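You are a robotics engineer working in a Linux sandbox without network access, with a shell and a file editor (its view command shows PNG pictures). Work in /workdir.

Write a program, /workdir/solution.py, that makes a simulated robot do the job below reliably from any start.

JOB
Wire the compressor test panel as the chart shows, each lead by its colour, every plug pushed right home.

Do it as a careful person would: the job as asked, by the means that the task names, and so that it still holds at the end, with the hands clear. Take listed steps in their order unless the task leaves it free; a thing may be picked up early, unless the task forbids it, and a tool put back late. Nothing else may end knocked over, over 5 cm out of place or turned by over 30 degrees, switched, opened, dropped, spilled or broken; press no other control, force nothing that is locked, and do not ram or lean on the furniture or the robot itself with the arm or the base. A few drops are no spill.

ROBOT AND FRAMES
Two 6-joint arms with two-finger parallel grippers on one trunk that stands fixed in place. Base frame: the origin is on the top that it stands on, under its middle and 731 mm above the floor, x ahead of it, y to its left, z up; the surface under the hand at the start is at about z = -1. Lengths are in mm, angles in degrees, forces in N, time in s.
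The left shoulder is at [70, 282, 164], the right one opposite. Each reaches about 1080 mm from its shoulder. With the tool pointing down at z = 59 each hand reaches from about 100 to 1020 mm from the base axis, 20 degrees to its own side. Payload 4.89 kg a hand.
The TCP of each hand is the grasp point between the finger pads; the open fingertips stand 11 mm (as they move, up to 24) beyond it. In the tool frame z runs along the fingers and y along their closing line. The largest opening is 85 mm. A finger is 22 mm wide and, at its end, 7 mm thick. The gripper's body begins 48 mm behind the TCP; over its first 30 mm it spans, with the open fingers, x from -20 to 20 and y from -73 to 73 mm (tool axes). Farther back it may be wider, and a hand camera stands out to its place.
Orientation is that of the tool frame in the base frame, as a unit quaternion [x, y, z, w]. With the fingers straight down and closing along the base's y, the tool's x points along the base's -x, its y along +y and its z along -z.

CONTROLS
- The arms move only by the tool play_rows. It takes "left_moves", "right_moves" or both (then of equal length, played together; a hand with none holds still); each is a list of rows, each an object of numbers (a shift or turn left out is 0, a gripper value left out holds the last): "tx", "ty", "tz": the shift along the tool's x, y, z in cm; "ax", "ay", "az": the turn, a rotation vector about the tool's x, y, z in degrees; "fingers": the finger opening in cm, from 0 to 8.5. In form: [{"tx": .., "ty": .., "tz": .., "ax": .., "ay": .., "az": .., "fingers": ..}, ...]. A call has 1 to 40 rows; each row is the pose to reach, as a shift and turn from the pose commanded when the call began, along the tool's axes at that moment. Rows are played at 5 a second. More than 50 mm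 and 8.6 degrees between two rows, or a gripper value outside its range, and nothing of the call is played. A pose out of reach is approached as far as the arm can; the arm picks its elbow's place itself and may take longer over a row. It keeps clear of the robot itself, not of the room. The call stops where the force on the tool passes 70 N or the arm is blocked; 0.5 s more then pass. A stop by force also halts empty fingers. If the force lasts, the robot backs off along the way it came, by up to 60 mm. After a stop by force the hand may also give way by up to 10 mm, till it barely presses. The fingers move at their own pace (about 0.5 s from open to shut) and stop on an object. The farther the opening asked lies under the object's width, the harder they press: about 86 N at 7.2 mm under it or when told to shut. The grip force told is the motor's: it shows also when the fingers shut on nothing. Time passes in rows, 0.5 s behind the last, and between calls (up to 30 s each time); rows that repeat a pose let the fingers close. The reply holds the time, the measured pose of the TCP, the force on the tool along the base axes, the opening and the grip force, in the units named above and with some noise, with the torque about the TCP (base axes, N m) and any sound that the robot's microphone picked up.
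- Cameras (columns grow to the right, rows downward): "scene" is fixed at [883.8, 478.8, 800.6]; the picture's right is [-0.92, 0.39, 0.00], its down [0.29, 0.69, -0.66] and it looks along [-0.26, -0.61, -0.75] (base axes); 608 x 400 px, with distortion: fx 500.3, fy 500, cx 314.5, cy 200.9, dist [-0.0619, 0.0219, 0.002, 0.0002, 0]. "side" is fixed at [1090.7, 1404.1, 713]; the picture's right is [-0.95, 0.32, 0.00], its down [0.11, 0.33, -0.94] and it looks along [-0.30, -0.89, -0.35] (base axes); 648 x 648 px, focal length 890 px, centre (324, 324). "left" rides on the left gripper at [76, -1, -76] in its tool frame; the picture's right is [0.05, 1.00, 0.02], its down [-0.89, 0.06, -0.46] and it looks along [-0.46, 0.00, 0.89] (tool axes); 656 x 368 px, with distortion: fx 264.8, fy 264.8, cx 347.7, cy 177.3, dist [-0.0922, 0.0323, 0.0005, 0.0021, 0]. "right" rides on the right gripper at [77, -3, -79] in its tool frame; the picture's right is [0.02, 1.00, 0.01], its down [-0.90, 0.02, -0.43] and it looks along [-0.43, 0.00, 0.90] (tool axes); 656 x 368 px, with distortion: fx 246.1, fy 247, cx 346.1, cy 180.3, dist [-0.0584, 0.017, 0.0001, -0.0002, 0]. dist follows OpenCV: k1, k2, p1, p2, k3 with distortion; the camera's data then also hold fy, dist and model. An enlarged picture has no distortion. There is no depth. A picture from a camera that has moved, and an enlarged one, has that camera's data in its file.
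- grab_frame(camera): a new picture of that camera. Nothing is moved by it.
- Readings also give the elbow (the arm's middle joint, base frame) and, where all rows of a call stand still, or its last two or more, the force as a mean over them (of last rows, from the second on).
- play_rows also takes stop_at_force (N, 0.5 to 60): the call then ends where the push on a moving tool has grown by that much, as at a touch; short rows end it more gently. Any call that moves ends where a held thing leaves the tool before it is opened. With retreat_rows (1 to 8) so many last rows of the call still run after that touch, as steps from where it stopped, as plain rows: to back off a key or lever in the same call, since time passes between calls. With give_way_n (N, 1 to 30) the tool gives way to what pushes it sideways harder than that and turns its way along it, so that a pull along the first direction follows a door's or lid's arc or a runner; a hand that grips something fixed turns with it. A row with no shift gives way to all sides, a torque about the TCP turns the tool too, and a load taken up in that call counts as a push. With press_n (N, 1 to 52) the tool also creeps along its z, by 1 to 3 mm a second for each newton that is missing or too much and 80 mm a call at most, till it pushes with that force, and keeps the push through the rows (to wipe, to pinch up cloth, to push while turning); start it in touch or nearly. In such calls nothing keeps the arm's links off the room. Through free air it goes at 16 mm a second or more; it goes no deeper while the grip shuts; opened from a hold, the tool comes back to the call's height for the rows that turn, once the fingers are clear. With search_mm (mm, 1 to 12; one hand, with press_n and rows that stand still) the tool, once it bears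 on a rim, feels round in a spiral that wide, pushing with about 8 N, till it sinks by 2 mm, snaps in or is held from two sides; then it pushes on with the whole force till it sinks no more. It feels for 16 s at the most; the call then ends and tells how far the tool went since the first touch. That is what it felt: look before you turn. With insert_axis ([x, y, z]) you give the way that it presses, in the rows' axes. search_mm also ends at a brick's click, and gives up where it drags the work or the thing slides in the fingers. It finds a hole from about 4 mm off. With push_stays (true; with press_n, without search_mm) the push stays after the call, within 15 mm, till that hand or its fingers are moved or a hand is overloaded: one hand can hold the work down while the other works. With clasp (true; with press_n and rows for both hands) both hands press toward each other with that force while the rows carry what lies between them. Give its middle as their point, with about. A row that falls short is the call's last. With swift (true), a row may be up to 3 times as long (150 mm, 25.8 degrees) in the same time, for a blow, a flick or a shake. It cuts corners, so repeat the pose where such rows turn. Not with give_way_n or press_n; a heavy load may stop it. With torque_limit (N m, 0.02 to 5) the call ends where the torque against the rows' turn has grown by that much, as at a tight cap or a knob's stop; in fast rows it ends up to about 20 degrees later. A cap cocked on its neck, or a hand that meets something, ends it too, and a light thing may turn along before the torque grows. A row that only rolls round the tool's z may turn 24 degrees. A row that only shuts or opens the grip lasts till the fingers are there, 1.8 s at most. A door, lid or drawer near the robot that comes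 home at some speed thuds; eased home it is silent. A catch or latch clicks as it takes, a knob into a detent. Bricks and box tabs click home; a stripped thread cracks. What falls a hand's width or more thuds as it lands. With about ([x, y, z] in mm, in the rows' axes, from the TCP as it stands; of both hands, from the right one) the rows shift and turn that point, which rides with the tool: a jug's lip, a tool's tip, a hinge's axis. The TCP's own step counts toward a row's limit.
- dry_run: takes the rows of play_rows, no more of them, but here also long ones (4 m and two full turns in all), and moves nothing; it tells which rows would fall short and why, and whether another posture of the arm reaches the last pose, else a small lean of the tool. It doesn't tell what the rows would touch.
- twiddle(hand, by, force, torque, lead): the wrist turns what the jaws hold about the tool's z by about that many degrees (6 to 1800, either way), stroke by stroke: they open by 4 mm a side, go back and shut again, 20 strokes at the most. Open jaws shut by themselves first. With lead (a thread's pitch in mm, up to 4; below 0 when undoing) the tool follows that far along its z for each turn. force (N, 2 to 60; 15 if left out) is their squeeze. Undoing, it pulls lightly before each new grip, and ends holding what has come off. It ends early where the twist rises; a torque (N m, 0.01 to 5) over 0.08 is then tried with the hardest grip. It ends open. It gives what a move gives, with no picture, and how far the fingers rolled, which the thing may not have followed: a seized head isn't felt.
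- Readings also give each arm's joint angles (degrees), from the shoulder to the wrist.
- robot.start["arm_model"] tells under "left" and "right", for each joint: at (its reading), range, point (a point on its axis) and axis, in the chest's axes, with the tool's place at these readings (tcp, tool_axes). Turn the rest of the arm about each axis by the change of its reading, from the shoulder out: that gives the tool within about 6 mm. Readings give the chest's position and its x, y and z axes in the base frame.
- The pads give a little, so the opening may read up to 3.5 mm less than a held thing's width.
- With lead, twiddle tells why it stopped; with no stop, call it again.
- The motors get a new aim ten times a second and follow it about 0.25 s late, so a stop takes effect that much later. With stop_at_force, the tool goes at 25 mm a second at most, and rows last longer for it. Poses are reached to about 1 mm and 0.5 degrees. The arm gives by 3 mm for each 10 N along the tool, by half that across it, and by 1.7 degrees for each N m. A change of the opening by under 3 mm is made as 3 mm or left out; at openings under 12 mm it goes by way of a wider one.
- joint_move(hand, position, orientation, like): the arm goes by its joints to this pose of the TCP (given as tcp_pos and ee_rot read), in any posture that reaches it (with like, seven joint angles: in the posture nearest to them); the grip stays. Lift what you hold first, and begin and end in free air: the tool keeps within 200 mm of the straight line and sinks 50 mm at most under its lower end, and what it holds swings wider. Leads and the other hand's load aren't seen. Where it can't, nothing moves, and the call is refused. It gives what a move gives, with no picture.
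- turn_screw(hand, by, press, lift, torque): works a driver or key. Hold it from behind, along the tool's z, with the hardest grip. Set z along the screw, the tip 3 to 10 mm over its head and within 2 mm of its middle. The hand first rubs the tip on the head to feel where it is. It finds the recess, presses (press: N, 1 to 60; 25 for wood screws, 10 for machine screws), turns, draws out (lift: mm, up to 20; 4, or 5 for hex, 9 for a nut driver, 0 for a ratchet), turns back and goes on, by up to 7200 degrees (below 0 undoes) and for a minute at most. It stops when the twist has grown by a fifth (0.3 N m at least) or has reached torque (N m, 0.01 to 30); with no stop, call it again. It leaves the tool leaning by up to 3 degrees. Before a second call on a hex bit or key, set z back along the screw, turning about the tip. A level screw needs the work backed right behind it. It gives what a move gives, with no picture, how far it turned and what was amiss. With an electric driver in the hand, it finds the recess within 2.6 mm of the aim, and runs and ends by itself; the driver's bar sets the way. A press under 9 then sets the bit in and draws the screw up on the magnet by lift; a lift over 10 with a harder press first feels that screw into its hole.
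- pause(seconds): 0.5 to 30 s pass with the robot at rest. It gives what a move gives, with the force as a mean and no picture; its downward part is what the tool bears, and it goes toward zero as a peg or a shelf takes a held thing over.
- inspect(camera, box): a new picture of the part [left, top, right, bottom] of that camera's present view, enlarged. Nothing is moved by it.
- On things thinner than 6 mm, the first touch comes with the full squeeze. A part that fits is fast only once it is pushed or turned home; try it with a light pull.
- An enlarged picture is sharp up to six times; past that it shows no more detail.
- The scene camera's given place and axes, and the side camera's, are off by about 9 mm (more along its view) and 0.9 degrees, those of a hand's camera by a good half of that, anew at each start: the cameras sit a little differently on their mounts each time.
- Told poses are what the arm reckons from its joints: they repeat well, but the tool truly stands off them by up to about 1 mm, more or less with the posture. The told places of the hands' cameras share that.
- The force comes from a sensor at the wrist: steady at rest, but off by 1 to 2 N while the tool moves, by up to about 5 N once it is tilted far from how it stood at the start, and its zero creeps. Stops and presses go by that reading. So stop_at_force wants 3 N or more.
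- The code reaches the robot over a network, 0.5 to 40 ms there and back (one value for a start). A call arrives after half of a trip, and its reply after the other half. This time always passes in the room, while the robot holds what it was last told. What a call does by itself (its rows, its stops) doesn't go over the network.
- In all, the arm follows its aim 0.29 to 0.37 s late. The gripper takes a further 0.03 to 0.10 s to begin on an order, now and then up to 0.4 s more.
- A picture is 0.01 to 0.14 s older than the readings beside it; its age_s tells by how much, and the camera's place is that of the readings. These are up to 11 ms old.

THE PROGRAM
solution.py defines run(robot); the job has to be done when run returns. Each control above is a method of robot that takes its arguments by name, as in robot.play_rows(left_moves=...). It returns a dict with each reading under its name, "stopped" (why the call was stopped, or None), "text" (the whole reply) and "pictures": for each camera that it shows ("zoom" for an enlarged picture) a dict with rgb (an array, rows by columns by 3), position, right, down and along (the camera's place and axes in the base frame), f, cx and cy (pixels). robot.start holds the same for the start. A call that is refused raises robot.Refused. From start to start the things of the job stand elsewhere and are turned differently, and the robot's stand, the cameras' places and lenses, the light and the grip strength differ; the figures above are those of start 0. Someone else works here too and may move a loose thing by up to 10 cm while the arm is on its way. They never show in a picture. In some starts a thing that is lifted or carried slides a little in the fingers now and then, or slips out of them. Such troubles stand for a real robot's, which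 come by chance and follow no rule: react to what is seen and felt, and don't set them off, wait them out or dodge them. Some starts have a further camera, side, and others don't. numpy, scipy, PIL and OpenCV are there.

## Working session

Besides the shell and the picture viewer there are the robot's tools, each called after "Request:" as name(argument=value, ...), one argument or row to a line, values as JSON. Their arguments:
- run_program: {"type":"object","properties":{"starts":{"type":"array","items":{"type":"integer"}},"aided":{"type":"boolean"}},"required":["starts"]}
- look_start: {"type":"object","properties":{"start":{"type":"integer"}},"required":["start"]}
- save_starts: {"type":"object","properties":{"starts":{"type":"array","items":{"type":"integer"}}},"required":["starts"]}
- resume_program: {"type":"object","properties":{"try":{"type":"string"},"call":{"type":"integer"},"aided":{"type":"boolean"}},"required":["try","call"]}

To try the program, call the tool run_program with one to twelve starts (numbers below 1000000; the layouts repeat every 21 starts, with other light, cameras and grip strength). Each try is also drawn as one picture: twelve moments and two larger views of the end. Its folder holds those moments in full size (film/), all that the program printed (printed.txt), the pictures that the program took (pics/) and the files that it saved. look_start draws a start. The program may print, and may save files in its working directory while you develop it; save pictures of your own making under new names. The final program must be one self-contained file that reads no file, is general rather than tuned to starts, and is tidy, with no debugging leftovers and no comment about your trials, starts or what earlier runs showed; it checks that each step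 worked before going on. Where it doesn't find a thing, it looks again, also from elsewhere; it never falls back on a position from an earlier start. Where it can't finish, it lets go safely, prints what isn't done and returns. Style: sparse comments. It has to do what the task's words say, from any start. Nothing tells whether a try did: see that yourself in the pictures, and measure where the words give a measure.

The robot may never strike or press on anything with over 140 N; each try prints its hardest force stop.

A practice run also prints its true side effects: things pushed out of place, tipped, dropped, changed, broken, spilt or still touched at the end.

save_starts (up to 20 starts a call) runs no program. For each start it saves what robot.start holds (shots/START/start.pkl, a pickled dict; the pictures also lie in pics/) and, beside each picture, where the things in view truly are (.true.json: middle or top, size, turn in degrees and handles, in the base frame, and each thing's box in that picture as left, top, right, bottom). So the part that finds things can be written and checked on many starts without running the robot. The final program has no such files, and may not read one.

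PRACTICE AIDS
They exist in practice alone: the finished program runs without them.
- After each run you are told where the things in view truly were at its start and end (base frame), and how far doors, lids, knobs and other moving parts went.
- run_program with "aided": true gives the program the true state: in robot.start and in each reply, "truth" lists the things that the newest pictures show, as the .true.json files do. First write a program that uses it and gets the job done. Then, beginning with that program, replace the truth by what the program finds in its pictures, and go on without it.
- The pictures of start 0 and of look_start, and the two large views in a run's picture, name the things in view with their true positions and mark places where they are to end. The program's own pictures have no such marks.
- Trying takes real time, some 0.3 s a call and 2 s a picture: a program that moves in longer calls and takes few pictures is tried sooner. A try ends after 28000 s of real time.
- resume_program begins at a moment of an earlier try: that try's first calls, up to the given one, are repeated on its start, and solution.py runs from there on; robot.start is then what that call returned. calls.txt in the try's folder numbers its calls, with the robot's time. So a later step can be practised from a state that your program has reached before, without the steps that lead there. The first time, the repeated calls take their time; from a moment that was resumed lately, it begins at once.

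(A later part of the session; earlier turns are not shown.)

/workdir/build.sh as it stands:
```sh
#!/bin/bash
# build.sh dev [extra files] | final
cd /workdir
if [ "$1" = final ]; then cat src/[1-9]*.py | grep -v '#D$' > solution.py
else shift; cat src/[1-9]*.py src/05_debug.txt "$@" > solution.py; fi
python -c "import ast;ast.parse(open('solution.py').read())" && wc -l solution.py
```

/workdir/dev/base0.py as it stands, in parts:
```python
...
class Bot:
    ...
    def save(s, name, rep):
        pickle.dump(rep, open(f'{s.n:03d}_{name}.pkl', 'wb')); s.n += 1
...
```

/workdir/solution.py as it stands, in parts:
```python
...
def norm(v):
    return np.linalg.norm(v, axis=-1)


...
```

```bash
cd /workdir && ./build.sh final && awk 'length>120' solution.py; grep -nE "(^|[^.])log\(|dump\(|pickle|truth|open\(" solution.py; python - <<'E'
import ast,collections,re,builtins,symtable
src=open('/workdir/solution.py').read(); t=ast.parse(src)
words=collections.Counter(re.findall(r'[A-Za-z_]\w*',src))
for n in ast.walk(t):
    if isinstance(n,(ast.FunctionDef,ast.ClassDef)) and words[n.name]<2: print('unused',n.name)
    if isinstance(n,ast.FunctionDef):
        st={x.id for x in ast.walk(n) if isinstance(x,ast.Name) and isinstance(x.ctx,ast.Store)}|{a.arg for a in n.args.args}
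        u=st-{x.id for x in ast.walk(n) if isinstance(x,ast.Name) and isinstance(x.ctx,ast.Load)}-{'_','self'}
        if u: print(n.name,u)
tab=symtable.symtable(src,'s','exec'); top={s.get_name() for s in tab.get_symbols() if s.is_assigned() or s.is_imported() or s.is_namespace()}|set(dir(builtins))
def walk(tb):
    for s in tb.get_symbols():
        if s.is_global() and s.is_referenced() and s.get_name() not in top: print('undefined',s.get_name(),tb.get_name())
    for c in tb.get_children(): walk(c)
walk(tab)
E
sed -n '/def insert/,/def release/p' solution.py; cp solution.py tmp/solution_053.py; md5sum solution.py; ls runs | grep -E "start(193|194|195|20[1-9])$"
```

```text
2093 solution.py
    def insert(self, hand, panel, socket, held, roll, rise):
        """True if the plug has snapped home, or at least sticks in the socket."""
        rig = self.rig
        back, idle = rig.aim[OTHER[hand]], rig.force(hand)
        far, near, home = (raised(socket_pose(panel, socket, held, gap, roll), rise)
                           for gap in (17, PIN * self.scale + 4, 0))
        rig.move(hand, far, near, stride=20)
        self.check_hold(hand)
        if norm(rig.force(hand) - idle) < 5:
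            rig.settle(hand)
        self.push(hand, socket, held, home, 2.5, idle)
        return socket in self.home or not self.draw_out(hand, panel, socket, back, idle)

    def draw_out(self, hand, panel, socket, back, idle):
        """Take the plug back from the socket; False if it sticks there and would drag the panel along."""
        rig, deepest = self.rig, self.rig.measured(hand)
        for distance in (4, 8, 13):
            rig.slide({hand: [outward(panel, deepest, distance)], OTHER[hand]: [back]}, 4)
            pull = (idle - rig.force(hand)) @ panel.axes @ OUT
            mouth = (self.panel_near(hand, socket) or panel).drawn(ACROSS * SOCKET_Y[socket])
            if pull > 2.2 or panel.local(mouth) @ OUT > 4.5:
                rig.move(hand, deepest, stride=4)
                return False
        return True

    def push(self, hand, socket, held, home, first, idle):
        """Squeeze plug and panel between the hands till the plug snaps in, and a step further to seat it.

        A plug that is askew or pressed sideways jams, so the hand rocks it and gives way to the sides.
        """
        rig, other, heard = self.rig, OTHER[hand], len(self.rig.sounds)
        axes, back, rest = rig.panel.axes, rig.aim[other], rig.measured(other)
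        pin = held.at((BODY / 2 + PIN) * self.scale)
        offset, brace, rocking, snapped = OUT * first, 1, [0], False

        def shift(which, start, point):
            return (shifted(rig.measured(which), point) - shifted(start, point))[:3] @ axes @ OUT

        for _ in range(15):
            pose = home + np.r_[axes @ offset, 0, 0, 0]
            stopped = rig.slide({hand: [rocked(pose, pin, angle) for angle in rocking],
                                 other: [outward(rig.panel, back, brace)] * len(rocking)}, 2.5)
            gap = shift(hand, home, held.centre) - shift(other, rest, UP * (FINGERTIP - 5))
            force, backing = (rig.force(hand) - idle) @ axes, -rig.force(other) @ axes @ OUT
            load = max(norm(rig.force(either)) for either in HANDS)
            if snapped or socket in self.home and force[0] > self.seating_force:
                self.seating_force = force[0]
                return
            if snapped := any("snap" in sound for sound in rig.sounds[heard:]):
                self.home.add(socket)
            stuck = force[0] > np.interp(gap, (3.5, 4, 7, 8.5), (70, 44, 36, 18)) or load > HARDEST_PUSH or gap < -6
            if stopped or rig.cramped or stuck and not snapped:
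                return
            step = np.clip(0.12 * (HARDEST_PUSH + 4 - load), 0.8, 2.5 if socket in self.home else 4)
            offset = offset - step * (OUT + 0.2 * UP) + np.clip(GIVE * force, -2, 2) * [0, 1, 1]
            brace += 0.8 * step + np.clip(0.2 * (force[0] - backing - 3), -1.5, 1.5)
            rocking = ROCKING if force[0] > 22 and socket not in self.home else [0]

    def release(self, hand, back):
e3598b053925839af32fed24fed3b629  solution.py
```

Request:
run_program(
  starts=[193,194,195,201,202,203,204,205,206,207,208,209],
)

```text
start 193: the program ran to its end; ended at 653 s after 337 calls; force stops 0; side effects: none; picture: runs/053_start193/film.png
truly, at the start (base frame, mm): black test lead middle [632.0, 50.0, 6.0]; black bullet plug middle [535.0, 7.0, 9.0], turned 91.0 degrees; black bullet plug middle [536.0, 81.0, 9.0], turned 84.0 degrees; red test lead middle [653.0, -237.0, 6.0]; red bullet plug middle [567.0, -253.0, 9.0], turned 71.0 degrees; red bullet plug middle [548.0, -200.0, 9.0], turned 95.0 degrees; yellow test lead middle [604.0, 128.0, 6.0]; yellow bullet plug middle [528.0, 135.0, 9.0], turned 44.0 degrees; yellow bullet plug middle [503.0, 165.0, 9.0], turned 92.0 degrees; blue test lead middle [610.0, -140.0, 6.0]; blue bullet plug middle [506.0, -131.0, 9.0], turned 68.0 degrees; blue bullet plug middle [525.0, -118.0, 9.0], turned 95.0 degrees; white test lead middle [601.0, 15.0, 7.0]; white bullet plug middle [546.0, -82.0, 9.0], turned 127.0 degrees; white bullet plug middle [487.0, 27.0, 9.0], turned 118.0 degrees; compressor test panel middle [425.0, -53.0, 38.0], turned 95.0 degrees
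truly, at the end (base frame, mm): black test lead middle [569.0, -159.0, 22.0]; black bullet plug middle [483.0, -226.0, 43.0], turned 95.0 degrees; black bullet plug middle [473.0, -108.0, 43.0], turned 95.0 degrees; red test lead middle [554.0, -131.0, 24.0]; red bullet plug middle [470.0, -75.0, 43.0], turned 94.0 degrees; red bullet plug middle [480.0, -192.0, 43.0], turned 97.0 degrees; yellow test lead middle [556.0, -72.0, 24.0]; yellow bullet plug middle [477.0, -159.0, 43.0], turned 96.0 degrees; yellow bullet plug middle [462.0, 10.0, 43.0], turned 95.0 degrees; blue test lead middle [549.0, 7.0, 28.0]; blue bullet plug middle [459.0, 43.0, 43.0], turned -81.0 degrees; blue bullet plug middle [467.0, -42.0, 43.0], turned 95.0 degrees; white test lead middle [533.0, 78.0, 24.0]; white bullet plug middle [452.0, 128.0, 44.0], turned 95.0 degrees; white bullet plug middle [456.0, 77.0, 44.0], turned 96.0 degrees; wiring chart middle [213.0, -99.0, 124.0], turned 84.0 degrees
All plugs are home.

start 194: the program ran to its end; ended at 673 s after 348 calls; force stops 2, the hardest at 70 N; side effects: none; picture: runs/053_start194/film.png
truly, at the start (base frame, mm): black test lead middle [416.0, 107.0, 11.0]; black bullet plug middle [352.0, -1.0, 13.0], turned 140.0 degrees; black bullet plug middle [341.0, 89.0, 13.0], turned 149.0 degrees; red test lead middle [572.0, -120.0, 10.0]; red bullet plug middle [512.0, -192.0, 13.0], turned 131.0 degrees; red bullet plug middle [487.0, -178.0, 13.0], turned 127.0 degrees; yellow test lead middle [382.0, 182.0, 9.0]; yellow bullet plug middle [326.0, 159.0, 15.0], turned 82.0 degrees; yellow bullet plug middle [277.0, 140.0, 13.0], turned 126.0 degrees; blue test lead middle [523.0, -83.0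, 10.0]; blue bullet plug middle [443.0, -153.0, 13.0], turned 113.0 degrees; blue bullet plug middle [448.0, -125.0, 13.0], turned 126.0 degrees; white test lead middle [449.0, 33.0, 10.0]; white bullet plug middle [401.0, -81.0, 13.0], turned 161.0 degrees; white bullet plug middle [352.0, 40.0, 13.0], turned 128.0 degrees; compressor test panel middle [316.0, -90.0, 43.0], turned 123.0 degrees
truly, at the end (base frame, mm): black test lead middle [501.0, -117.0, 25.0]; black bullet plug middle [460.0, -215.0, 48.0], turned 124.0 degrees; black bullet plug middle [393.0, -113.0, 48.0], turned 122.0 degrees; red test lead middle [485.0, -87.0, 27.0]; red bullet plug middle [441.0, -186.0, 48.0], turned 123.0 degrees; red bullet plug middle [374.0, -84.0, 48.0], turned 122.0 degrees; yellow test lead middle [436.0, -30.0, 37.0]; yellow bullet plug middle [326.0, -11.0, 48.0], turned -57.0 degrees; yellow bullet plug middle [422.0, -157.0, 48.0], turned 124.0 degrees; blue test lead middle [404.0, 24.0, 30.0]; blue bullet plug middle [307.0, 18.0, 48.0], turned 122.0 degrees; blue bullet plug middle [355.0, -55.0, 48.0], turned 124.0 degrees; white test lead middle [350.0, 123.0, 37.0]; white bullet plug middle [259.0, 92.0, 48.0], turned -57.0 degrees; white bullet plug middle [288.0, 47.0, 48.0], turned 124.0 degrees; compressor test panel middle [316.0, -90.0, 43.0], turned 123.0 degrees
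All plugs are home.

start 195: the program ran to its end; ended at 634 s after 335 calls; force stops 0; side effects: none; picture: runs/053_start195/film.png
truly, at the start (base frame, mm): black test lead middle [436.0, 174.0, 8.0]; black bullet plug middle [405.0, 74.0, 12.0], turned 172.0 degrees; black bullet plug middle [356.0, 120.0, 12.0], turned 130.0 degrees; red test lead middle [554.0, -122.0, 8.0]; red bullet plug middle [473.0, -185.0, 12.0], turned 87.0 degrees; red bullet plug middle [460.0, -134.0, 12.0], turned 130.0 degrees; yellow test lead middle [331.0, 249.0, 5.0]; yellow bullet plug middle [337.0, 160.0, 12.0], turned 160.0 degrees; yellow bullet plug middle [247.0, 163.0, 12.0], turned 137.0 degrees; blue test lead middle [490.0, -8.0, 8.0]; blue bullet plug middle [471.0, -69.0, 12.0], turned 135.0 degrees; blue bullet plug middle [402.0, -90.0, 12.0], turned 175.0 degrees; white test lead middle [464.0, 47.0, 8.0]; white bullet plug middle [393.0, -27.0, 12.0], turned 123.0 degrees; white bullet plug middle [360.0, 64.0, 12.0], turned 68.0 degrees; compressor test panel middle [303.0, -60.0, 43.0], turned 123.0 degrees
truly, at the end (base frame, mm): black test lead middle [497.0, -95.0, 42.0]; black bullet plug middle [383.0, -85.0, 49.0], turned 122.0 degrees; black bullet plug middle [451.0, -193.0, 49.0], turned -58.0 degrees; red test lead middle [470.0, -59.0, 35.0]; red bullet plug middle [364.0, -54.0, 48.0], turned 117.0 degrees; red bullet plug middle [432.0, -162.0, 49.0], turned 122.0 degrees; yellow test lead middle [429.0, -14.0, 35.0]; yellow bullet plug middle [316.0, 23.0, 49.0], turned 121.0 degrees; yellow bullet plug middle [413.0, -132.0, 49.0], turned 122.0 degrees; blue test lead middle [376.0, 70.0, 26.0];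 blue bullet plug middle [297.0, 54.0, 49.0], turned 121.0 degrees; blue bullet plug middle [345.0, -24.0, 49.0], turned 122.0 degrees; white test lead middle [338.0, 159.0, 34.0]; white bullet plug middle [248.0, 131.0, 49.0], turned -66.0 degrees; white bullet plug middle [278.0, 84.0, 49.0], turned 122.0 degrees; compressor test panel middle [303.0, -59.0, 43.0], turned 122.0 degrees
All plugs are home.

start 201: the program ran to its end; ended at 672 s after 347 calls; force stops 0; side effects: none; picture: runs/053_start201/film.png
truly, at the start (base frame, mm): black test lead middle [642.0, -139.0, 8.0]; black bullet plug middle [535.0, -139.0, 11.0], turned 93.0 degrees; black bullet plug middle [568.0, -84.0, 11.0], turned 77.0 degrees; red test lead middle [543.0, -417.0, 8.0]; red bullet plug middle [480.0, -371.0, 11.0], turned 47.0 degrees; red bullet plug middle [448.0, -380.0, 11.0], turned 38.0 degrees; yellow test lead middle [598.0, -51.0, 8.0]; yellow bullet plug middle [498.0, -7.0, 11.0], turned 62.0 degrees; yellow bullet plug middle [531.0, -3.0, 11.0], turned 70.0 degrees; blue test lead middle [582.0, -291.0, 8.0]; blue bullet plug middle [487.0, -276.0, 11.0], turned 89.0 degrees; blue bullet plug middle [494.0, -256.0, 11.0], turned 84.0 degrees; white test lead middle [617.0, -231.0, 8.0]; white bullet plug middle [500.0, -228.0, 11.0], turned 86.0 degrees; white bullet plug middle [569.0, -154.0, 11.0], turned 79.0 degrees; wiring chart middle [215.0, -94.0, 126.0], turned 78.0 degrees
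truly, at the end (base frame, mm): black test lead middle [531.0, -304.0, 23.0]; black bullet plug middle [436.0, -347.0, 44.0], turned 84.0 degrees; black bullet plug middle [447.0, -234.0, 44.0], turned 84.0 degrees; red test lead middle [526.0, -270.0, 28.0]; red bullet plug middle [439.0, -315.0, 44.0], turned 84.0 degrees; red bullet plug middle [451.0, -202.0, 43.0], turned -96.0 degrees; yellow test lead middle [530.0, -206.0, 31.0]; yellow bullet plug middle [459.0, -120.0, 44.0], turned -28.0 degrees; yellow bullet plug middle [442.0, -283.0, 44.0], turned 86.0 degrees; blue test lead middle [547.0, -151.0, 25.0]; blue bullet plug middle [454.0, -170.0, 44.0], turned 84.0 degrees; blue bullet plug middle [462.0, -88.0, 44.0], turned 84.0 degrees; white test lead middle [554.0, -43.0, 23.0]; white bullet plug middle [471.0, -6.0, 45.0], turned 86.0 degrees; white bullet plug middle [466.0, -56.0, 44.0], turned 85.0 degrees; compressor test panel middle [405.0, -172.0, 39.0], turned 84.0 degrees
All plugs are home.

start 202: the program ran to its end; ended at 639 s after 334 calls; force stops 0; side effects: none; picture: runs/053_start202/film.png
truly, at the start (base frame, mm): black test lead middle [611.0, -90.0, 10.0]; black bullet plug middle [517.0, -97.0, 13.0], turned 68.0 degrees; black bullet plug middle [526.0, -44.0, 13.0], turned 115.0 degrees; red test lead middle [546.0, -347.0, 10.0]; red bullet plug middle [443.0, -342.0, 13.0], turned 75.0 degrees; red bullet plug middle [461.0, -323.0, 13.0], turned 87.0 degrees; yellow test lead middle [598.0, -29.0, 11.0]; yellow bullet plug middle [485.0, -6.0, 13.0], turned 88.0 degrees; yellow bullet plug middle [543.0, 21.0, 13.0], turned 71.0 degrees; blue test lead middle [563.0, -247.0, 10.0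]; blue bullet plug middle [464.0, -250.0, 13.0], turned 76.0 degrees; blue bullet plug middle [472.0, -229.0, 13.0], turned 87.0 degrees; white test lead middle [557.0, -175.0, 10.0]; white bullet plug middle [459.0, -141.0, 13.0], turned 50.0 degrees; white bullet plug middle [484.0, -135.0, 13.0], turned 83.0 degrees; compressor test panel middle [385.0, -146.0, 40.0], turned 83.0 degrees
truly, at the end (base frame, mm): black test lead middle [508.0, -280.0, 28.0]; black bullet plug middle [413.0, -317.0, 45.0], turned 84.0 degrees; black bullet plug middle [424.0, -206.0, 45.0], turned 85.0 degrees; red test lead middle [512.0, -244.0, 27.0]; red bullet plug middle [416.0, -286.0, 45.0], turned 86.0 degrees; red bullet plug middle [427.0, -175.0, 45.0], turned 85.0 degrees; yellow test lead middle [510.0, -179.0, 34.0]; yellow bullet plug middle [435.0, -96.0, 45.0], turned -95.0 degrees; yellow bullet plug middle [419.0, -255.0, 45.0], turned 85.0 degrees; blue test lead middle [518.0, -113.0, 27.0]; blue bullet plug middle [438.0, -64.0, 45.0], turned 84.0 degrees; blue bullet plug middle [430.0, -144.0, 45.0], turned 85.0 degrees; white test lead middle [529.0, -23.0, 26.0]; white bullet plug middle [446.0, 16.0, 45.0], turned 85.0 degrees; white bullet plug middle [441.0, -33.0, 45.0], turned 85.0 degrees; wiring chart middle [196.0, -123.0, 128.0], turned 83.0 degrees
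All plugs are home.

start 203: the program ran to its end; ended at 572 s after 318 calls; force stops 0; side effects: none; picture: runs/053_start203/film.png
truly, at the start (base frame, mm): black test lead middle [666.0, 99.0, 11.0]; black bullet plug middle [563.0, 111.0, 15.0], turned 53.0 degrees; black bullet plug middle [592.0, 154.0, 15.0], turned 64.0 degrees; red test lead middle [618.0, -122.0, 11.0]; red bullet plug middle [570.0, -174.0, 15.0], turned 97.0 degrees; red bullet plug middle [491.0, -130.0, 15.0], turned 121.0 degrees; yellow test lead middle [648.0, 197.0, 11.0]; yellow bullet plug middle [520.0, 190.0, 15.0], turned 92.0 degrees; yellow bullet plug middle [604.0, 239.0, 15.0], turned 113.0 degrees; blue test lead middle [635.0, -45.0, 11.0]; blue bullet plug middle [574.0, -71.0, 15.0], turned 79.0 degrees; blue bullet plug middle [518.0, -62.0, 15.0], turned 129.0 degrees; white test lead middle [620.0, 36.0, 11.0]; white bullet plug middle [564.0, 35.0, 15.0], turned 33.0 degrees; white bullet plug middle [509.0, 91.0, 15.0], turned 64.0 degrees; blue shirt middle [327.0, -434.0, 43.0], its own corners (two of the hem, then the upper outer ends) [[327.0, -338.0, 4.0], [346.0, -445.0, 2.0], [203.0, -343.0, 13.0], [393.0, -369.0, 2.0]], the middle of its top edge [283.0, -541.0, 5.0], 12% lying open
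truly, at the end (base frame, mm): black test lead middle [566.0, -97.0, 34.0]; black bullet plug middle [484.0, -24.0, 49.0], turned 86.0 degrees; black bullet plug middle [476.0, -143.0, 49.0], turned -93.0 degrees; red test lead middle [560.0, -48.0, 30.0]; red bullet plug middle [485.0, 9.0, 49.0], turned 85.0 degrees; red bullet plug middle [478.0, -110.0, 49.0], turned 87.0 degrees; yellow test lead middle [565.0, -1.0, 34.0]; yellow bullet plug middle [491.0, 95.0, 49.0], turned 86.0 degrees; yellow bullet plug middle [480.0, -76.0, 49.0], turned 105.0 degrees; blue test lead middle [582.0, 78.0, 28.0]; blue bullet plug middle [487.0, 43.0, 49.0], turned 86.0 degrees; blue bullet plug middle [493.0, 128.0, 49.0], turned 87.0 degrees; white test lead middle [585.0, 189.0, 29.0]; white bullet plug middle [498.0, 214.0, 49.0], turned 85.0 degrees; white bullet plug middle [495.0, 162.0, 49.0], turned 87.0 degrees; compressor test panel middle [436.0, 39.0, 44.0], turned 86.0 degrees
All plugs are home.

start 204: the program ran to its end; ended at 627 s after 333 calls; force stops 0; side effects: none; picture: runs/053_start204/film.png
truly, at the start (base frame, mm): black test lead middle [610.0, -134.0, 7.0]; black bullet plug middle [518.0, -135.0, 11.0], turned 56.0 degrees; black bullet plug middle [536.0, -58.0, 11.0], turned 25.0 degrees; red test lead middle [556.0, -392.0, 7.0]; red bullet plug middle [499.0, -403.0, 11.0], turned 33.0 degrees; red bullet plug middle [448.0, -329.0, 11.0], turned 56.0 degrees; yellow test lead middle [584.0, -68.0, 10.0]; yellow bullet plug middle [489.0, -37.0, 11.0], turned 41.0 degrees; yellow bullet plug middle [516.0, -5.0, 11.0], turned 92.0 degrees; blue test lead middle [606.0, -256.0, 9.0]; blue bullet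 plug middle [531.0, -283.0, 11.0], turned 69.0 degrees; blue bullet plug middle [502.0, -260.0, 11.0], turned 121.0 degrees; white test lead middle [568.0, -185.0, 8.0]; white bullet plug middle [472.0, -194.0, 11.0], turned 53.0 degrees; white bullet plug middle [484.0, -117.0, 11.0], turned 92.0 degrees; compressor test panel middle [398.0, -175.0, 42.0], turned 81.0 degrees
truly, at the end (base frame, mm): black test lead middle [522.0, -316.0, 24.0]; black bullet plug middle [423.0, -368.0, 47.0], turned 83.0 degrees; black bullet plug middle [440.0, -244.0, 47.0], turned 82.0 degrees; red test lead middle [514.0, -281.0, 25.0]; red bullet plug middle [445.0, -209.0, 47.0], turned 80.0 degrees; red bullet plug middle [428.0, -333.0, 47.0], turned 83.0 degrees; yellow test lead middle [522.0, -219.0, 32.0]; yellow bullet plug middle [457.0, -119.0, 47.0], turned 81.0 degrees; yellow bullet plug middle [433.0, -298.0, 47.0], turned 84.0 degrees; blue test lead middle [543.0, -132.0, 33.0]; blue bullet plug middle [462.0, -84.0, 47.0], turned -94.0 degrees; blue bullet plug middle [450.0, -173.0, 47.0], turned 83.0 degrees; white test lead middle [562.0, -31.0, 35.0]; white bullet plug middle [474.0, 6.0, 48.0], turned -99.0 degrees; white bullet plug middle [467.0, -48.0, 47.0], turned 82.0 degrees; compressor test panel middle [395.0, -174.0, 42.0], turned 82.0 degrees
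All plugs are home.

start 205: the program ran to its end; ended at 648 s after 338 calls; force stops 0; side effects: none; picture: runs/053_start205/film.png
truly, at the start (base frame, mm): black test lead middle [629.0, 22.0, 7.0]; black bullet plug middle [542.0, 30.0, 9.0], turned 58.0 degrees; black bullet plug middle [535.0, 72.0, 9.0], turned 77.0 degrees; red test lead middle [625.0, -266.0, 4.0]; red bullet plug middle [529.0, -263.0, 9.0], turned 47.0 degrees; red bullet plug middle [544.0, -203.0, 8.0], turned 75.0 degrees; yellow test lead middle [587.0, 131.0, 5.0]; yellow bullet plug middle [501.0, 131.0, 9.0], turned 73.0 degrees; yellow bullet plug middle [484.0, 148.0, 9.0], turned 93.0 degrees; blue test lead middle [618.0, -142.0, 8.0]; blue bullet plug middle [556.0, -158.0, 9.0], turned 44.0 degrees; blue bullet plug middle [519.0, -168.0, 10.0], turned 128.0 degrees; white test lead middle [616.0, -38.0, 5.0]; white bullet plug middle [506.0, -92.0, 9.0], turned 115.0 degrees; white bullet plug middle [544.0, -23.0, 9.0], turned 93.0 degrees; compressor test panel middle [422.0, -76.0, 37.0], turned 99.0 degrees
truly, at the end (base frame, mm): black test lead middle [574.0, -162.0, 28.0]; black bullet plug middle [478.0, -125.0, 41.0], turned -82.0 degrees; black bullet plug middle [496.0, -238.0, 42.0], turned 100.0 degrees; red test lead middle [559.0, -140.0, 22.0]; red bullet plug middle [473.0, -93.0, 42.0], turned 98.0 degrees; red bullet plug middle [491.0, -206.0, 42.0], turned 100.0 degrees; yellow test lead middle [558.0, -80.0, 23.0]; yellow bullet plug middle [486.0, -175.0, 42.0], turned 100.0 degrees; yellow bullet plug middle [460.0, -11.0, 42.0], turned 99.0 degrees; blue test lead middle [552.0, -9.0, 21.0]; blue bullet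 plug middle [468.0, -61.0, 42.0], turned 99.0 degrees; blue bullet plug middle [455.0, 20.0, 42.0], turned 99.0 degrees; white test lead middle [537.0, 91.0, 24.0]; white bullet plug middle [450.0, 52.0, 42.0], turned 98.0 degrees; white bullet plug middle [442.0, 102.0, 42.0], turned 99.0 degrees; compressor test panel middle [420.0, -76.0, 37.0], turned 99.0 degrees
All plugs are home.

start 206: the program ran to its end; ended at 670 s after 339 calls; force stops 0; side effects: none; picture: runs/053_start206/film.png
truly, at the start (base frame, mm): black test lead middle [607.0, 57.0, 9.0]; black bullet plug middle [544.0, 7.0, 12.0], turned 108.0 degrees; black bullet plug middle [497.0, 35.0, 12.0], turned 100.0 degrees; red test lead middle [661.0, -266.0, 9.0]; red bullet plug middle [568.0, -268.0, 12.0], turned 84.0 degrees; red bullet plug middle [568.0, -228.0, 12.0], turned 70.0 degrees; yellow test lead middle [632.0, 131.0, 9.0]; yellow bullet plug middle [550.0, 88.0, 12.0], turned 103.0 degrees; yellow bullet plug middle [540.0, 115.0, 12.0], turned 80.0 degrees; blue test lead middle [612.0, -151.0, 9.0]; blue bullet plug middle [570.0, -179.0, 12.0], turned 67.0 degrees; blue bullet plug middle [494.0, -184.0, 12.0], turned 107.0 degrees; white test lead middle [615.0, -40.0, 9.0]; white bullet plug middle [532.0, -112.0, 12.0], turned 108.0 degrees; white bullet plug middle [543.0, -65.0, 12.0], turned 145.0 degrees; compressor test panel middle [413.0, -92.0, 39.0], turned 96.0 degrees
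truly, at the end (base frame, mm): black test lead middle [543.0, -194.0, 25.0]; black bullet plug middle [457.0, -254.0, 44.0], turned 95.0 degrees; black bullet plug middle [449.0, -146.0, 43.0], turned 94.0 degrees; red test lead middle [541.0, -160.0, 25.0]; red bullet plug middle [454.0, -224.0, 43.0], turned 94.0 degrees; red bullet plug middle [446.0, -116.0, 44.0], turned 93.0 degrees; yellow test lead middle [528.0, -102.0, 36.0]; yellow bullet plug middle [440.0, -38.0, 44.0], turned -86.0 degrees; yellow bullet plug middle [452.0, -194.0, 44.0], turned 95.0 degrees; blue test lead middle [529.0, -38.0, 35.0]; blue bullet plug middle [438.0, -7.0, 44.0], turned -81.0 degrees; blue bullet plug middle [444.0, -85.0, 44.0], turned 95.0 degrees; white test lead middle [520.0, 49.0, 24.0]; white bullet plug middle [432.0, 71.0, 44.0], turned 94.0 degrees; white bullet plug middle [436.0, 23.0, 44.0], turned 94.0 degrees; wiring job board middle [526.0, -80.0, 1.0], turned 96.0 degrees
All plugs are home.

start 207: the program ran to its end; ended at 655 s after 350 calls; force stops 0; side effects: none; picture: runs/053_start207/film.png
truly, at the start (base frame, mm): black test lead middle [367.0, 172.0, 7.0]; black bullet plug middle [281.0, 105.0, 10.0], turned 133.0 degrees; black bullet plug middle [275.0, 178.0, 10.0], turned 100.0 degrees; red test lead middle [530.0, -50.0, 8.0]; red bullet plug middle [454.0, -66.0, 11.0], turned 96.0 degrees; red bullet plug middle [466.0, -136.0, 10.0], turned 134.0 degrees; yellow test lead middle [247.0, 271.0, 8.0]; yellow bullet plug middle [223.0, 170.0, 11.0], turned -170.0 degrees; yellow bullet plug middle [232.0, 197.0, 10.0], turned -167.0 degrees; blue test lead middle [496.0, -48.0, 10.0]; blue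 bullet plug middle [398.0, -86.0, 10.0], turned 92.0 degrees; blue bullet plug middle [408.0, -45.0, 10.0], turned 111.0 degrees; white test lead middle [428.0, 97.0, 7.0]; white bullet plug middle [334.0, 43.0, 10.0], turned 131.0 degrees; white bullet plug middle [343.0, 99.0, 10.0], turned 115.0 degrees; wiring job board middle [329.0, 46.0, -2.0], turned 132.0 degrees
truly, at the end (base frame, mm): black test lead middle [423.0, -22.0, 27.0]; black bullet plug middle [396.0, -131.0, 45.0], turned 131.0 degrees; black bullet plug middle [319.0, -42.0, 45.0], turned 131.0 degrees; red test lead middle [409.0, -12.0, 31.0]; red bullet plug middle [298.0, -17.0, 44.0], turned 132.0 degrees; red bullet plug middle [375.0, -106.0, 44.0], turned -50.0 degrees; yellow test lead middle [362.0, 42.0, 33.0]; yellow bullet plug middle [353.0, -81.0, 44.0], turned 131.0 degrees; yellow bullet plug middle [243.0, 47.0, 44.0], turned 130.0 degrees; blue test lead middle [325.0, 76.0, 32.0]; blue bullet plug middle [221.0, 72.0, 44.0], turned 130.0 degrees; blue bullet plug middle [276.0, 9.0, 44.0], turned -55.0 degrees; white test lead middle [248.0, 183.0, 24.0]; white bullet plug middle [199.0, 98.0, 44.0], turned 130.0 degrees; white bullet plug middle [166.0, 137.0, 44.0], turned 131.0 degrees; compressor test panel middle [243.0, -30.0, 39.0], turned 131.0 degrees
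Trying again: the fingers did not get hold of the yellow lead
All plugs are home.

start 208: the program ran to its end; ended at 662 s after 360 calls; force stops 0; side effects: none; picture: runs/053_start208/film.png
truly, at the start (base frame, mm): black test lead middle [651.0, 13.0, 5.0]; black bullet plug middle [561.0, -52.0, 8.0], turned 126.0 degrees; black bullet plug middle [563.0, 23.0, 8.0], turned 114.0 degrees; red test lead middle [617.0, -285.0, 5.0]; red bullet plug middle [564.0, -328.0, 8.0], turned 92.0 degrees; red bullet plug middle [505.0, -292.0, 8.0], turned 65.0 degrees; yellow test lead middle [651.0, 43.0, 6.0]; yellow bullet plug middle [580.0, 76.0, 8.0], turned 49.0 degrees; yellow bullet plug middle [549.0, 76.0, 8.0], turned 66.0 degrees; blue test lead middle [606.0, -200.0, 5.0]; blue bullet plug middle [501.0, -206.0, 8.0], turned 105.0 degrees; blue bullet plug middle [523.0, -179.0, 8.0], turned 89.0 degrees; white test lead middle [601.0, -122.0, 5.0]; white bullet plug middle [499.0, -112.0, 8.0], turned 103.0 degrees; white bullet plug middle [526.0, -84.0, 8.0], turned 88.0 degrees; compressor test panel middle [429.0, -104.0, 36.0], turned 88.0 degrees
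truly, at the end (base frame, mm): black test lead middle [561.0, -224.0, 21.0]; black bullet plug middle [468.0, -274.0, 40.0], turned 89.0 degrees; black bullet plug middle [472.0, -162.0, 40.0], turned 86.0 degrees; red test lead middle [562.0, -184.0, 21.0]; red bullet plug middle [469.0, -243.0, 40.0], turned 89.0 degrees; red bullet plug middle [474.0, -131.0, 40.0], turned 86.0 degrees; yellow test lead middle [558.0, -127.0, 26.0]; yellow bullet plug middle [477.0, -50.0, 40.0], turned -93.0 degrees; yellow bullet plug middle [470.0, -212.0, 40.0], turned 88.0 degrees; blue test lead middle [567.0, -73.0, 22.0]; blue bullet plug middle [475.0, -99.0, 41.0], turned 88.0 degrees; blue bullet plug middle [478.0, -18.0, 40.0], turned 87.0 degrees; white test lead middle [570.0, 32.0, 30.0]; white bullet plug middle [481.0, 62.0, 41.0], turned -94.0 degrees; white bullet plug middle [479.0, 13.0, 41.0], turned 88.0 degrees; compressor test panel middle [426.0, -104.0, 36.0], turned 88.0 degrees
All plugs are home.

start 209: the program ran to its end; ended at 685 s after 370 calls; force stops 0; side effects: none; picture: runs/053_start209/film.png
truly, at the start (base frame, mm): black test lead middle [620.0, -69.0, 11.0]; black bullet plug middle [511.0, -75.0, 14.0], turned 85.0 degrees; black bullet plug middle [544.0, -12.0, 14.0], turned 57.0 degrees; red test lead middle [588.0, -333.0, 11.0]; red bullet plug middle [502.0, -303.0, 14.0], turned 73.0 degrees; red bullet plug middle [490.0, -316.0, 14.0], turned 85.0 degrees; yellow test lead middle [618.0, 33.0, 11.0]; yellow bullet plug middle [519.0, 19.0, 14.0], turned 85.0 degrees; yellow bullet plug middle [522.0, 63.0, 14.0], turned 85.0 degrees; blue test lead middle [618.0, -306.0, 12.0]; blue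 bullet plug middle [524.0, -262.0, 14.0], turned 68.0 degrees; blue bullet plug middle [562.0, -232.0, 14.0], turned 37.0 degrees; white test lead middle [632.0, -159.0, 11.0]; white bullet plug middle [540.0, -171.0, 14.0], turned 89.0 degrees; white bullet plug middle [533.0, -121.0, 14.0], turned 85.0 degrees; compressor test panel middle [410.0, -140.0, 44.0], turned 85.0 degrees
truly, at the end (base frame, mm): black test lead middle [537.0, -277.0, 28.0]; black bullet plug middle [441.0, -326.0, 49.0], turned 86.0 degrees; black bullet plug middle [452.0, -204.0, 49.0], turned 86.0 degrees; red test lead middle [538.0, -247.0, 32.0]; red bullet plug middle [444.0, -292.0, 50.0], turned 85.0 degrees; red bullet plug middle [455.0, -170.0, 49.0], turned 85.0 degrees; yellow test lead middle [536.0, -173.0, 35.0]; yellow bullet plug middle [462.0, -81.0, 49.0], turned -94.0 degrees; yellow bullet plug middle [447.0, -257.0, 49.0], turned 86.0 degrees; blue test lead middle [553.0, -103.0, 29.0]; blue bullet plug middle [457.0, -135.0, 50.0], turned 85.0 degrees; blue bullet plug middle [465.0, -47.0, 50.0], turned 85.0 degrees; white test lead middle [561.0, -3.0, 28.0]; white bullet plug middle [468.0, -13.0, 50.0], turned 85.0 degrees; white bullet plug middle [472.0, 41.0, 50.0], turned 84.0 degrees; compressor test panel middle [404.0, -138.0, 44.0], turned 85.0 degrees
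Trying again: the fingers did not get hold of the red lead
All plugs are home.
```

```bash
cd /workdir; python - <<'E'
import numpy as np,glob
from PIL import Image, ImageDraw
# start place of the panel, end place (None if not told), plugs
D={193:((425,-53),None,[(483,-226),(473,-108),(470,-75),(480,-192),(477,-159),(462,10),(459,43),(467,-42),(452,128),(456,77)]),
194:((316,-90),(316,-90),[(460,-215),(393,-113),(441,-186),(374,-84),(326,-11),(422,-157),(307,18),(355,-55),(259,92),(288,47)]),
195:((303,-60),(303,-59),[(383,-85),(451,-193),(364,-54),(432,-162),(316,23),(413,-132),(297,54),(345,-24),(248,131),(278,84)]),
201:(None,(405,-172),[(436,-347),(447,-234),(439,-315),(451,-202),(459,-120),(442,-283),(454,-170),(462,-88),(471,-6),(466,-56)]),
202:((385,-146),None,[(413,-317),(424,-206),(416,-286),(427,-175),(435,-96),(419,-255),(438,-64),(430,-144),(446,16),(441,-33)]),
203:((436,39),(436,39),[(484,-24),(476,-143),(485,9),(478,-110),(491,95),(480,-76),(487,43),(493,128),(498,214),(495,162)]),
204:((398,-175),(395,-174),[(423,-368),(440,-244),(445,-209),(428,-333),(457,-119),(433,-298),(462,-84),(450,-173),(474,6),(467,-48)]),
205:((422,-76),(420,-76),[(478,-125),(496,-238),(473,-93),(491,-206),(486,-175),(460,-11),(468,-61),(455,20),(450,52),(442,102)]),
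206:((413,-92),None,[(457,-254),(449,-146),(454,-224),(446,-116),(440,-38),(452,-194),(438,-7),(444,-85),(432,71),(436,23)]),
207:(None,(243,-30),[(396,-131),(319,-42),(298,-17),(375,-106),(353,-81),(243,47),(221,72),(276,9),(199,98),(166,137)]),
208:((429,-104),(426,-104),[(468,-274),(472,-162),(469,-243),(474,-131),(477,-50),(470,-212),(475,-99),(478,-18),(481,62),(479,13)]),
209:((410,-140),(404,-138),[(441,-326),(452,-204),(444,-292),(455,-170),(462,-81),(447,-257),(457,-135),(465,-47),(468,-13),(472,41)])}
Y=np.array([-150,-122,-94,-50,-22,6,50,78,106,150.]); col=np.array(list("kkrryybbww"))
for s,(p0,p1,P) in D.items():
    P=np.array(P,float); c=P.mean(0); u=np.linalg.svd(P-c)[2][0]; u*=np.sign(u[1]); n=np.array([u[1],-u[0]])
    a=(P-c)@u; o=np.argsort(a); k,b=np.polyfit(Y,a[o],1); d=(P[o]-c)@n; mid=c+b*u-42.6*k*n
    print(s,''.join(col[o])=='krykrbybww','along %.1f'%np.abs(a[o]-k*Y-b).max(),'off row max %.1f'%d.max(),'depth',p1 and round((c-p1)@n/k,1),'panel slid',p0 and round(np.linalg.norm(mid-p0)))
for part,S in enumerate((list(D)[:6],list(D)[6:])):
    m=Image.new('RGB',(1500,6*260))
    for r,s in enumerate(S):
        f=sorted(glob.glob(f'/workdir/runs/053_start{s}/pics/*.png'))
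        num=[int(x.split('/')[-1][:3]) for x in f]; i=len(f)-1
        while num[i-1]==num[i]-1: i-=1
        f=f[i:]
        for c,j in enumerate((-2,0)): m.paste(Image.open(f[j]).convert('RGB').crop((0,0,656,228)).resize((750,260),Image.LANCZOS),(c*750,r*260))
        ImageDraw.Draw(m).text((4,r*260+4),str(s),fill=(255,0,255))
    m.save(f'/workdir/tmp/end053_{part}.png')
E
grep -v " s play_rows$\| s inspect$\| s grab_frame$" runs/053_start194/calls.txt; md5sum solution.py runs/053_start194/solution.py
```

```text
193 True along 0.8 off row max 0.3 depth None panel slid 8
194 True along 0.6 off row max 0.3 depth 42.4 panel slid 0
195 True along 0.5 off row max 0.4 depth 42.7 panel slid 1
201 True along 0.6 off row max 0.4 depth 42.4 panel slid None
202 True along 0.8 off row max 0.2 depth None panel slid 3
203 True along 0.4 off row max 0.6 depth 42.9 panel slid 0
204 True along 0.8 off row max 0.2 depth 43.0 panel slid 3
205 True along 0.4 off row max 0.1 depth 43.3 panel slid 1
206 True along 0.4 off row max 0.5 depth None panel slid 15
207 True along 0.8 off row max 0.3 depth 42.6 panel slid None
208 True along 0.5 off row max 0.5 depth 43.2 panel slid 2
209 True along 0.5 off row max 0.5 depth 43.2 panel slid 6
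e3598b053925839af32fed24fed3b629  solution.py
e3598b053925839af32fed24fed3b629  runs/053_start194/solution.py
```

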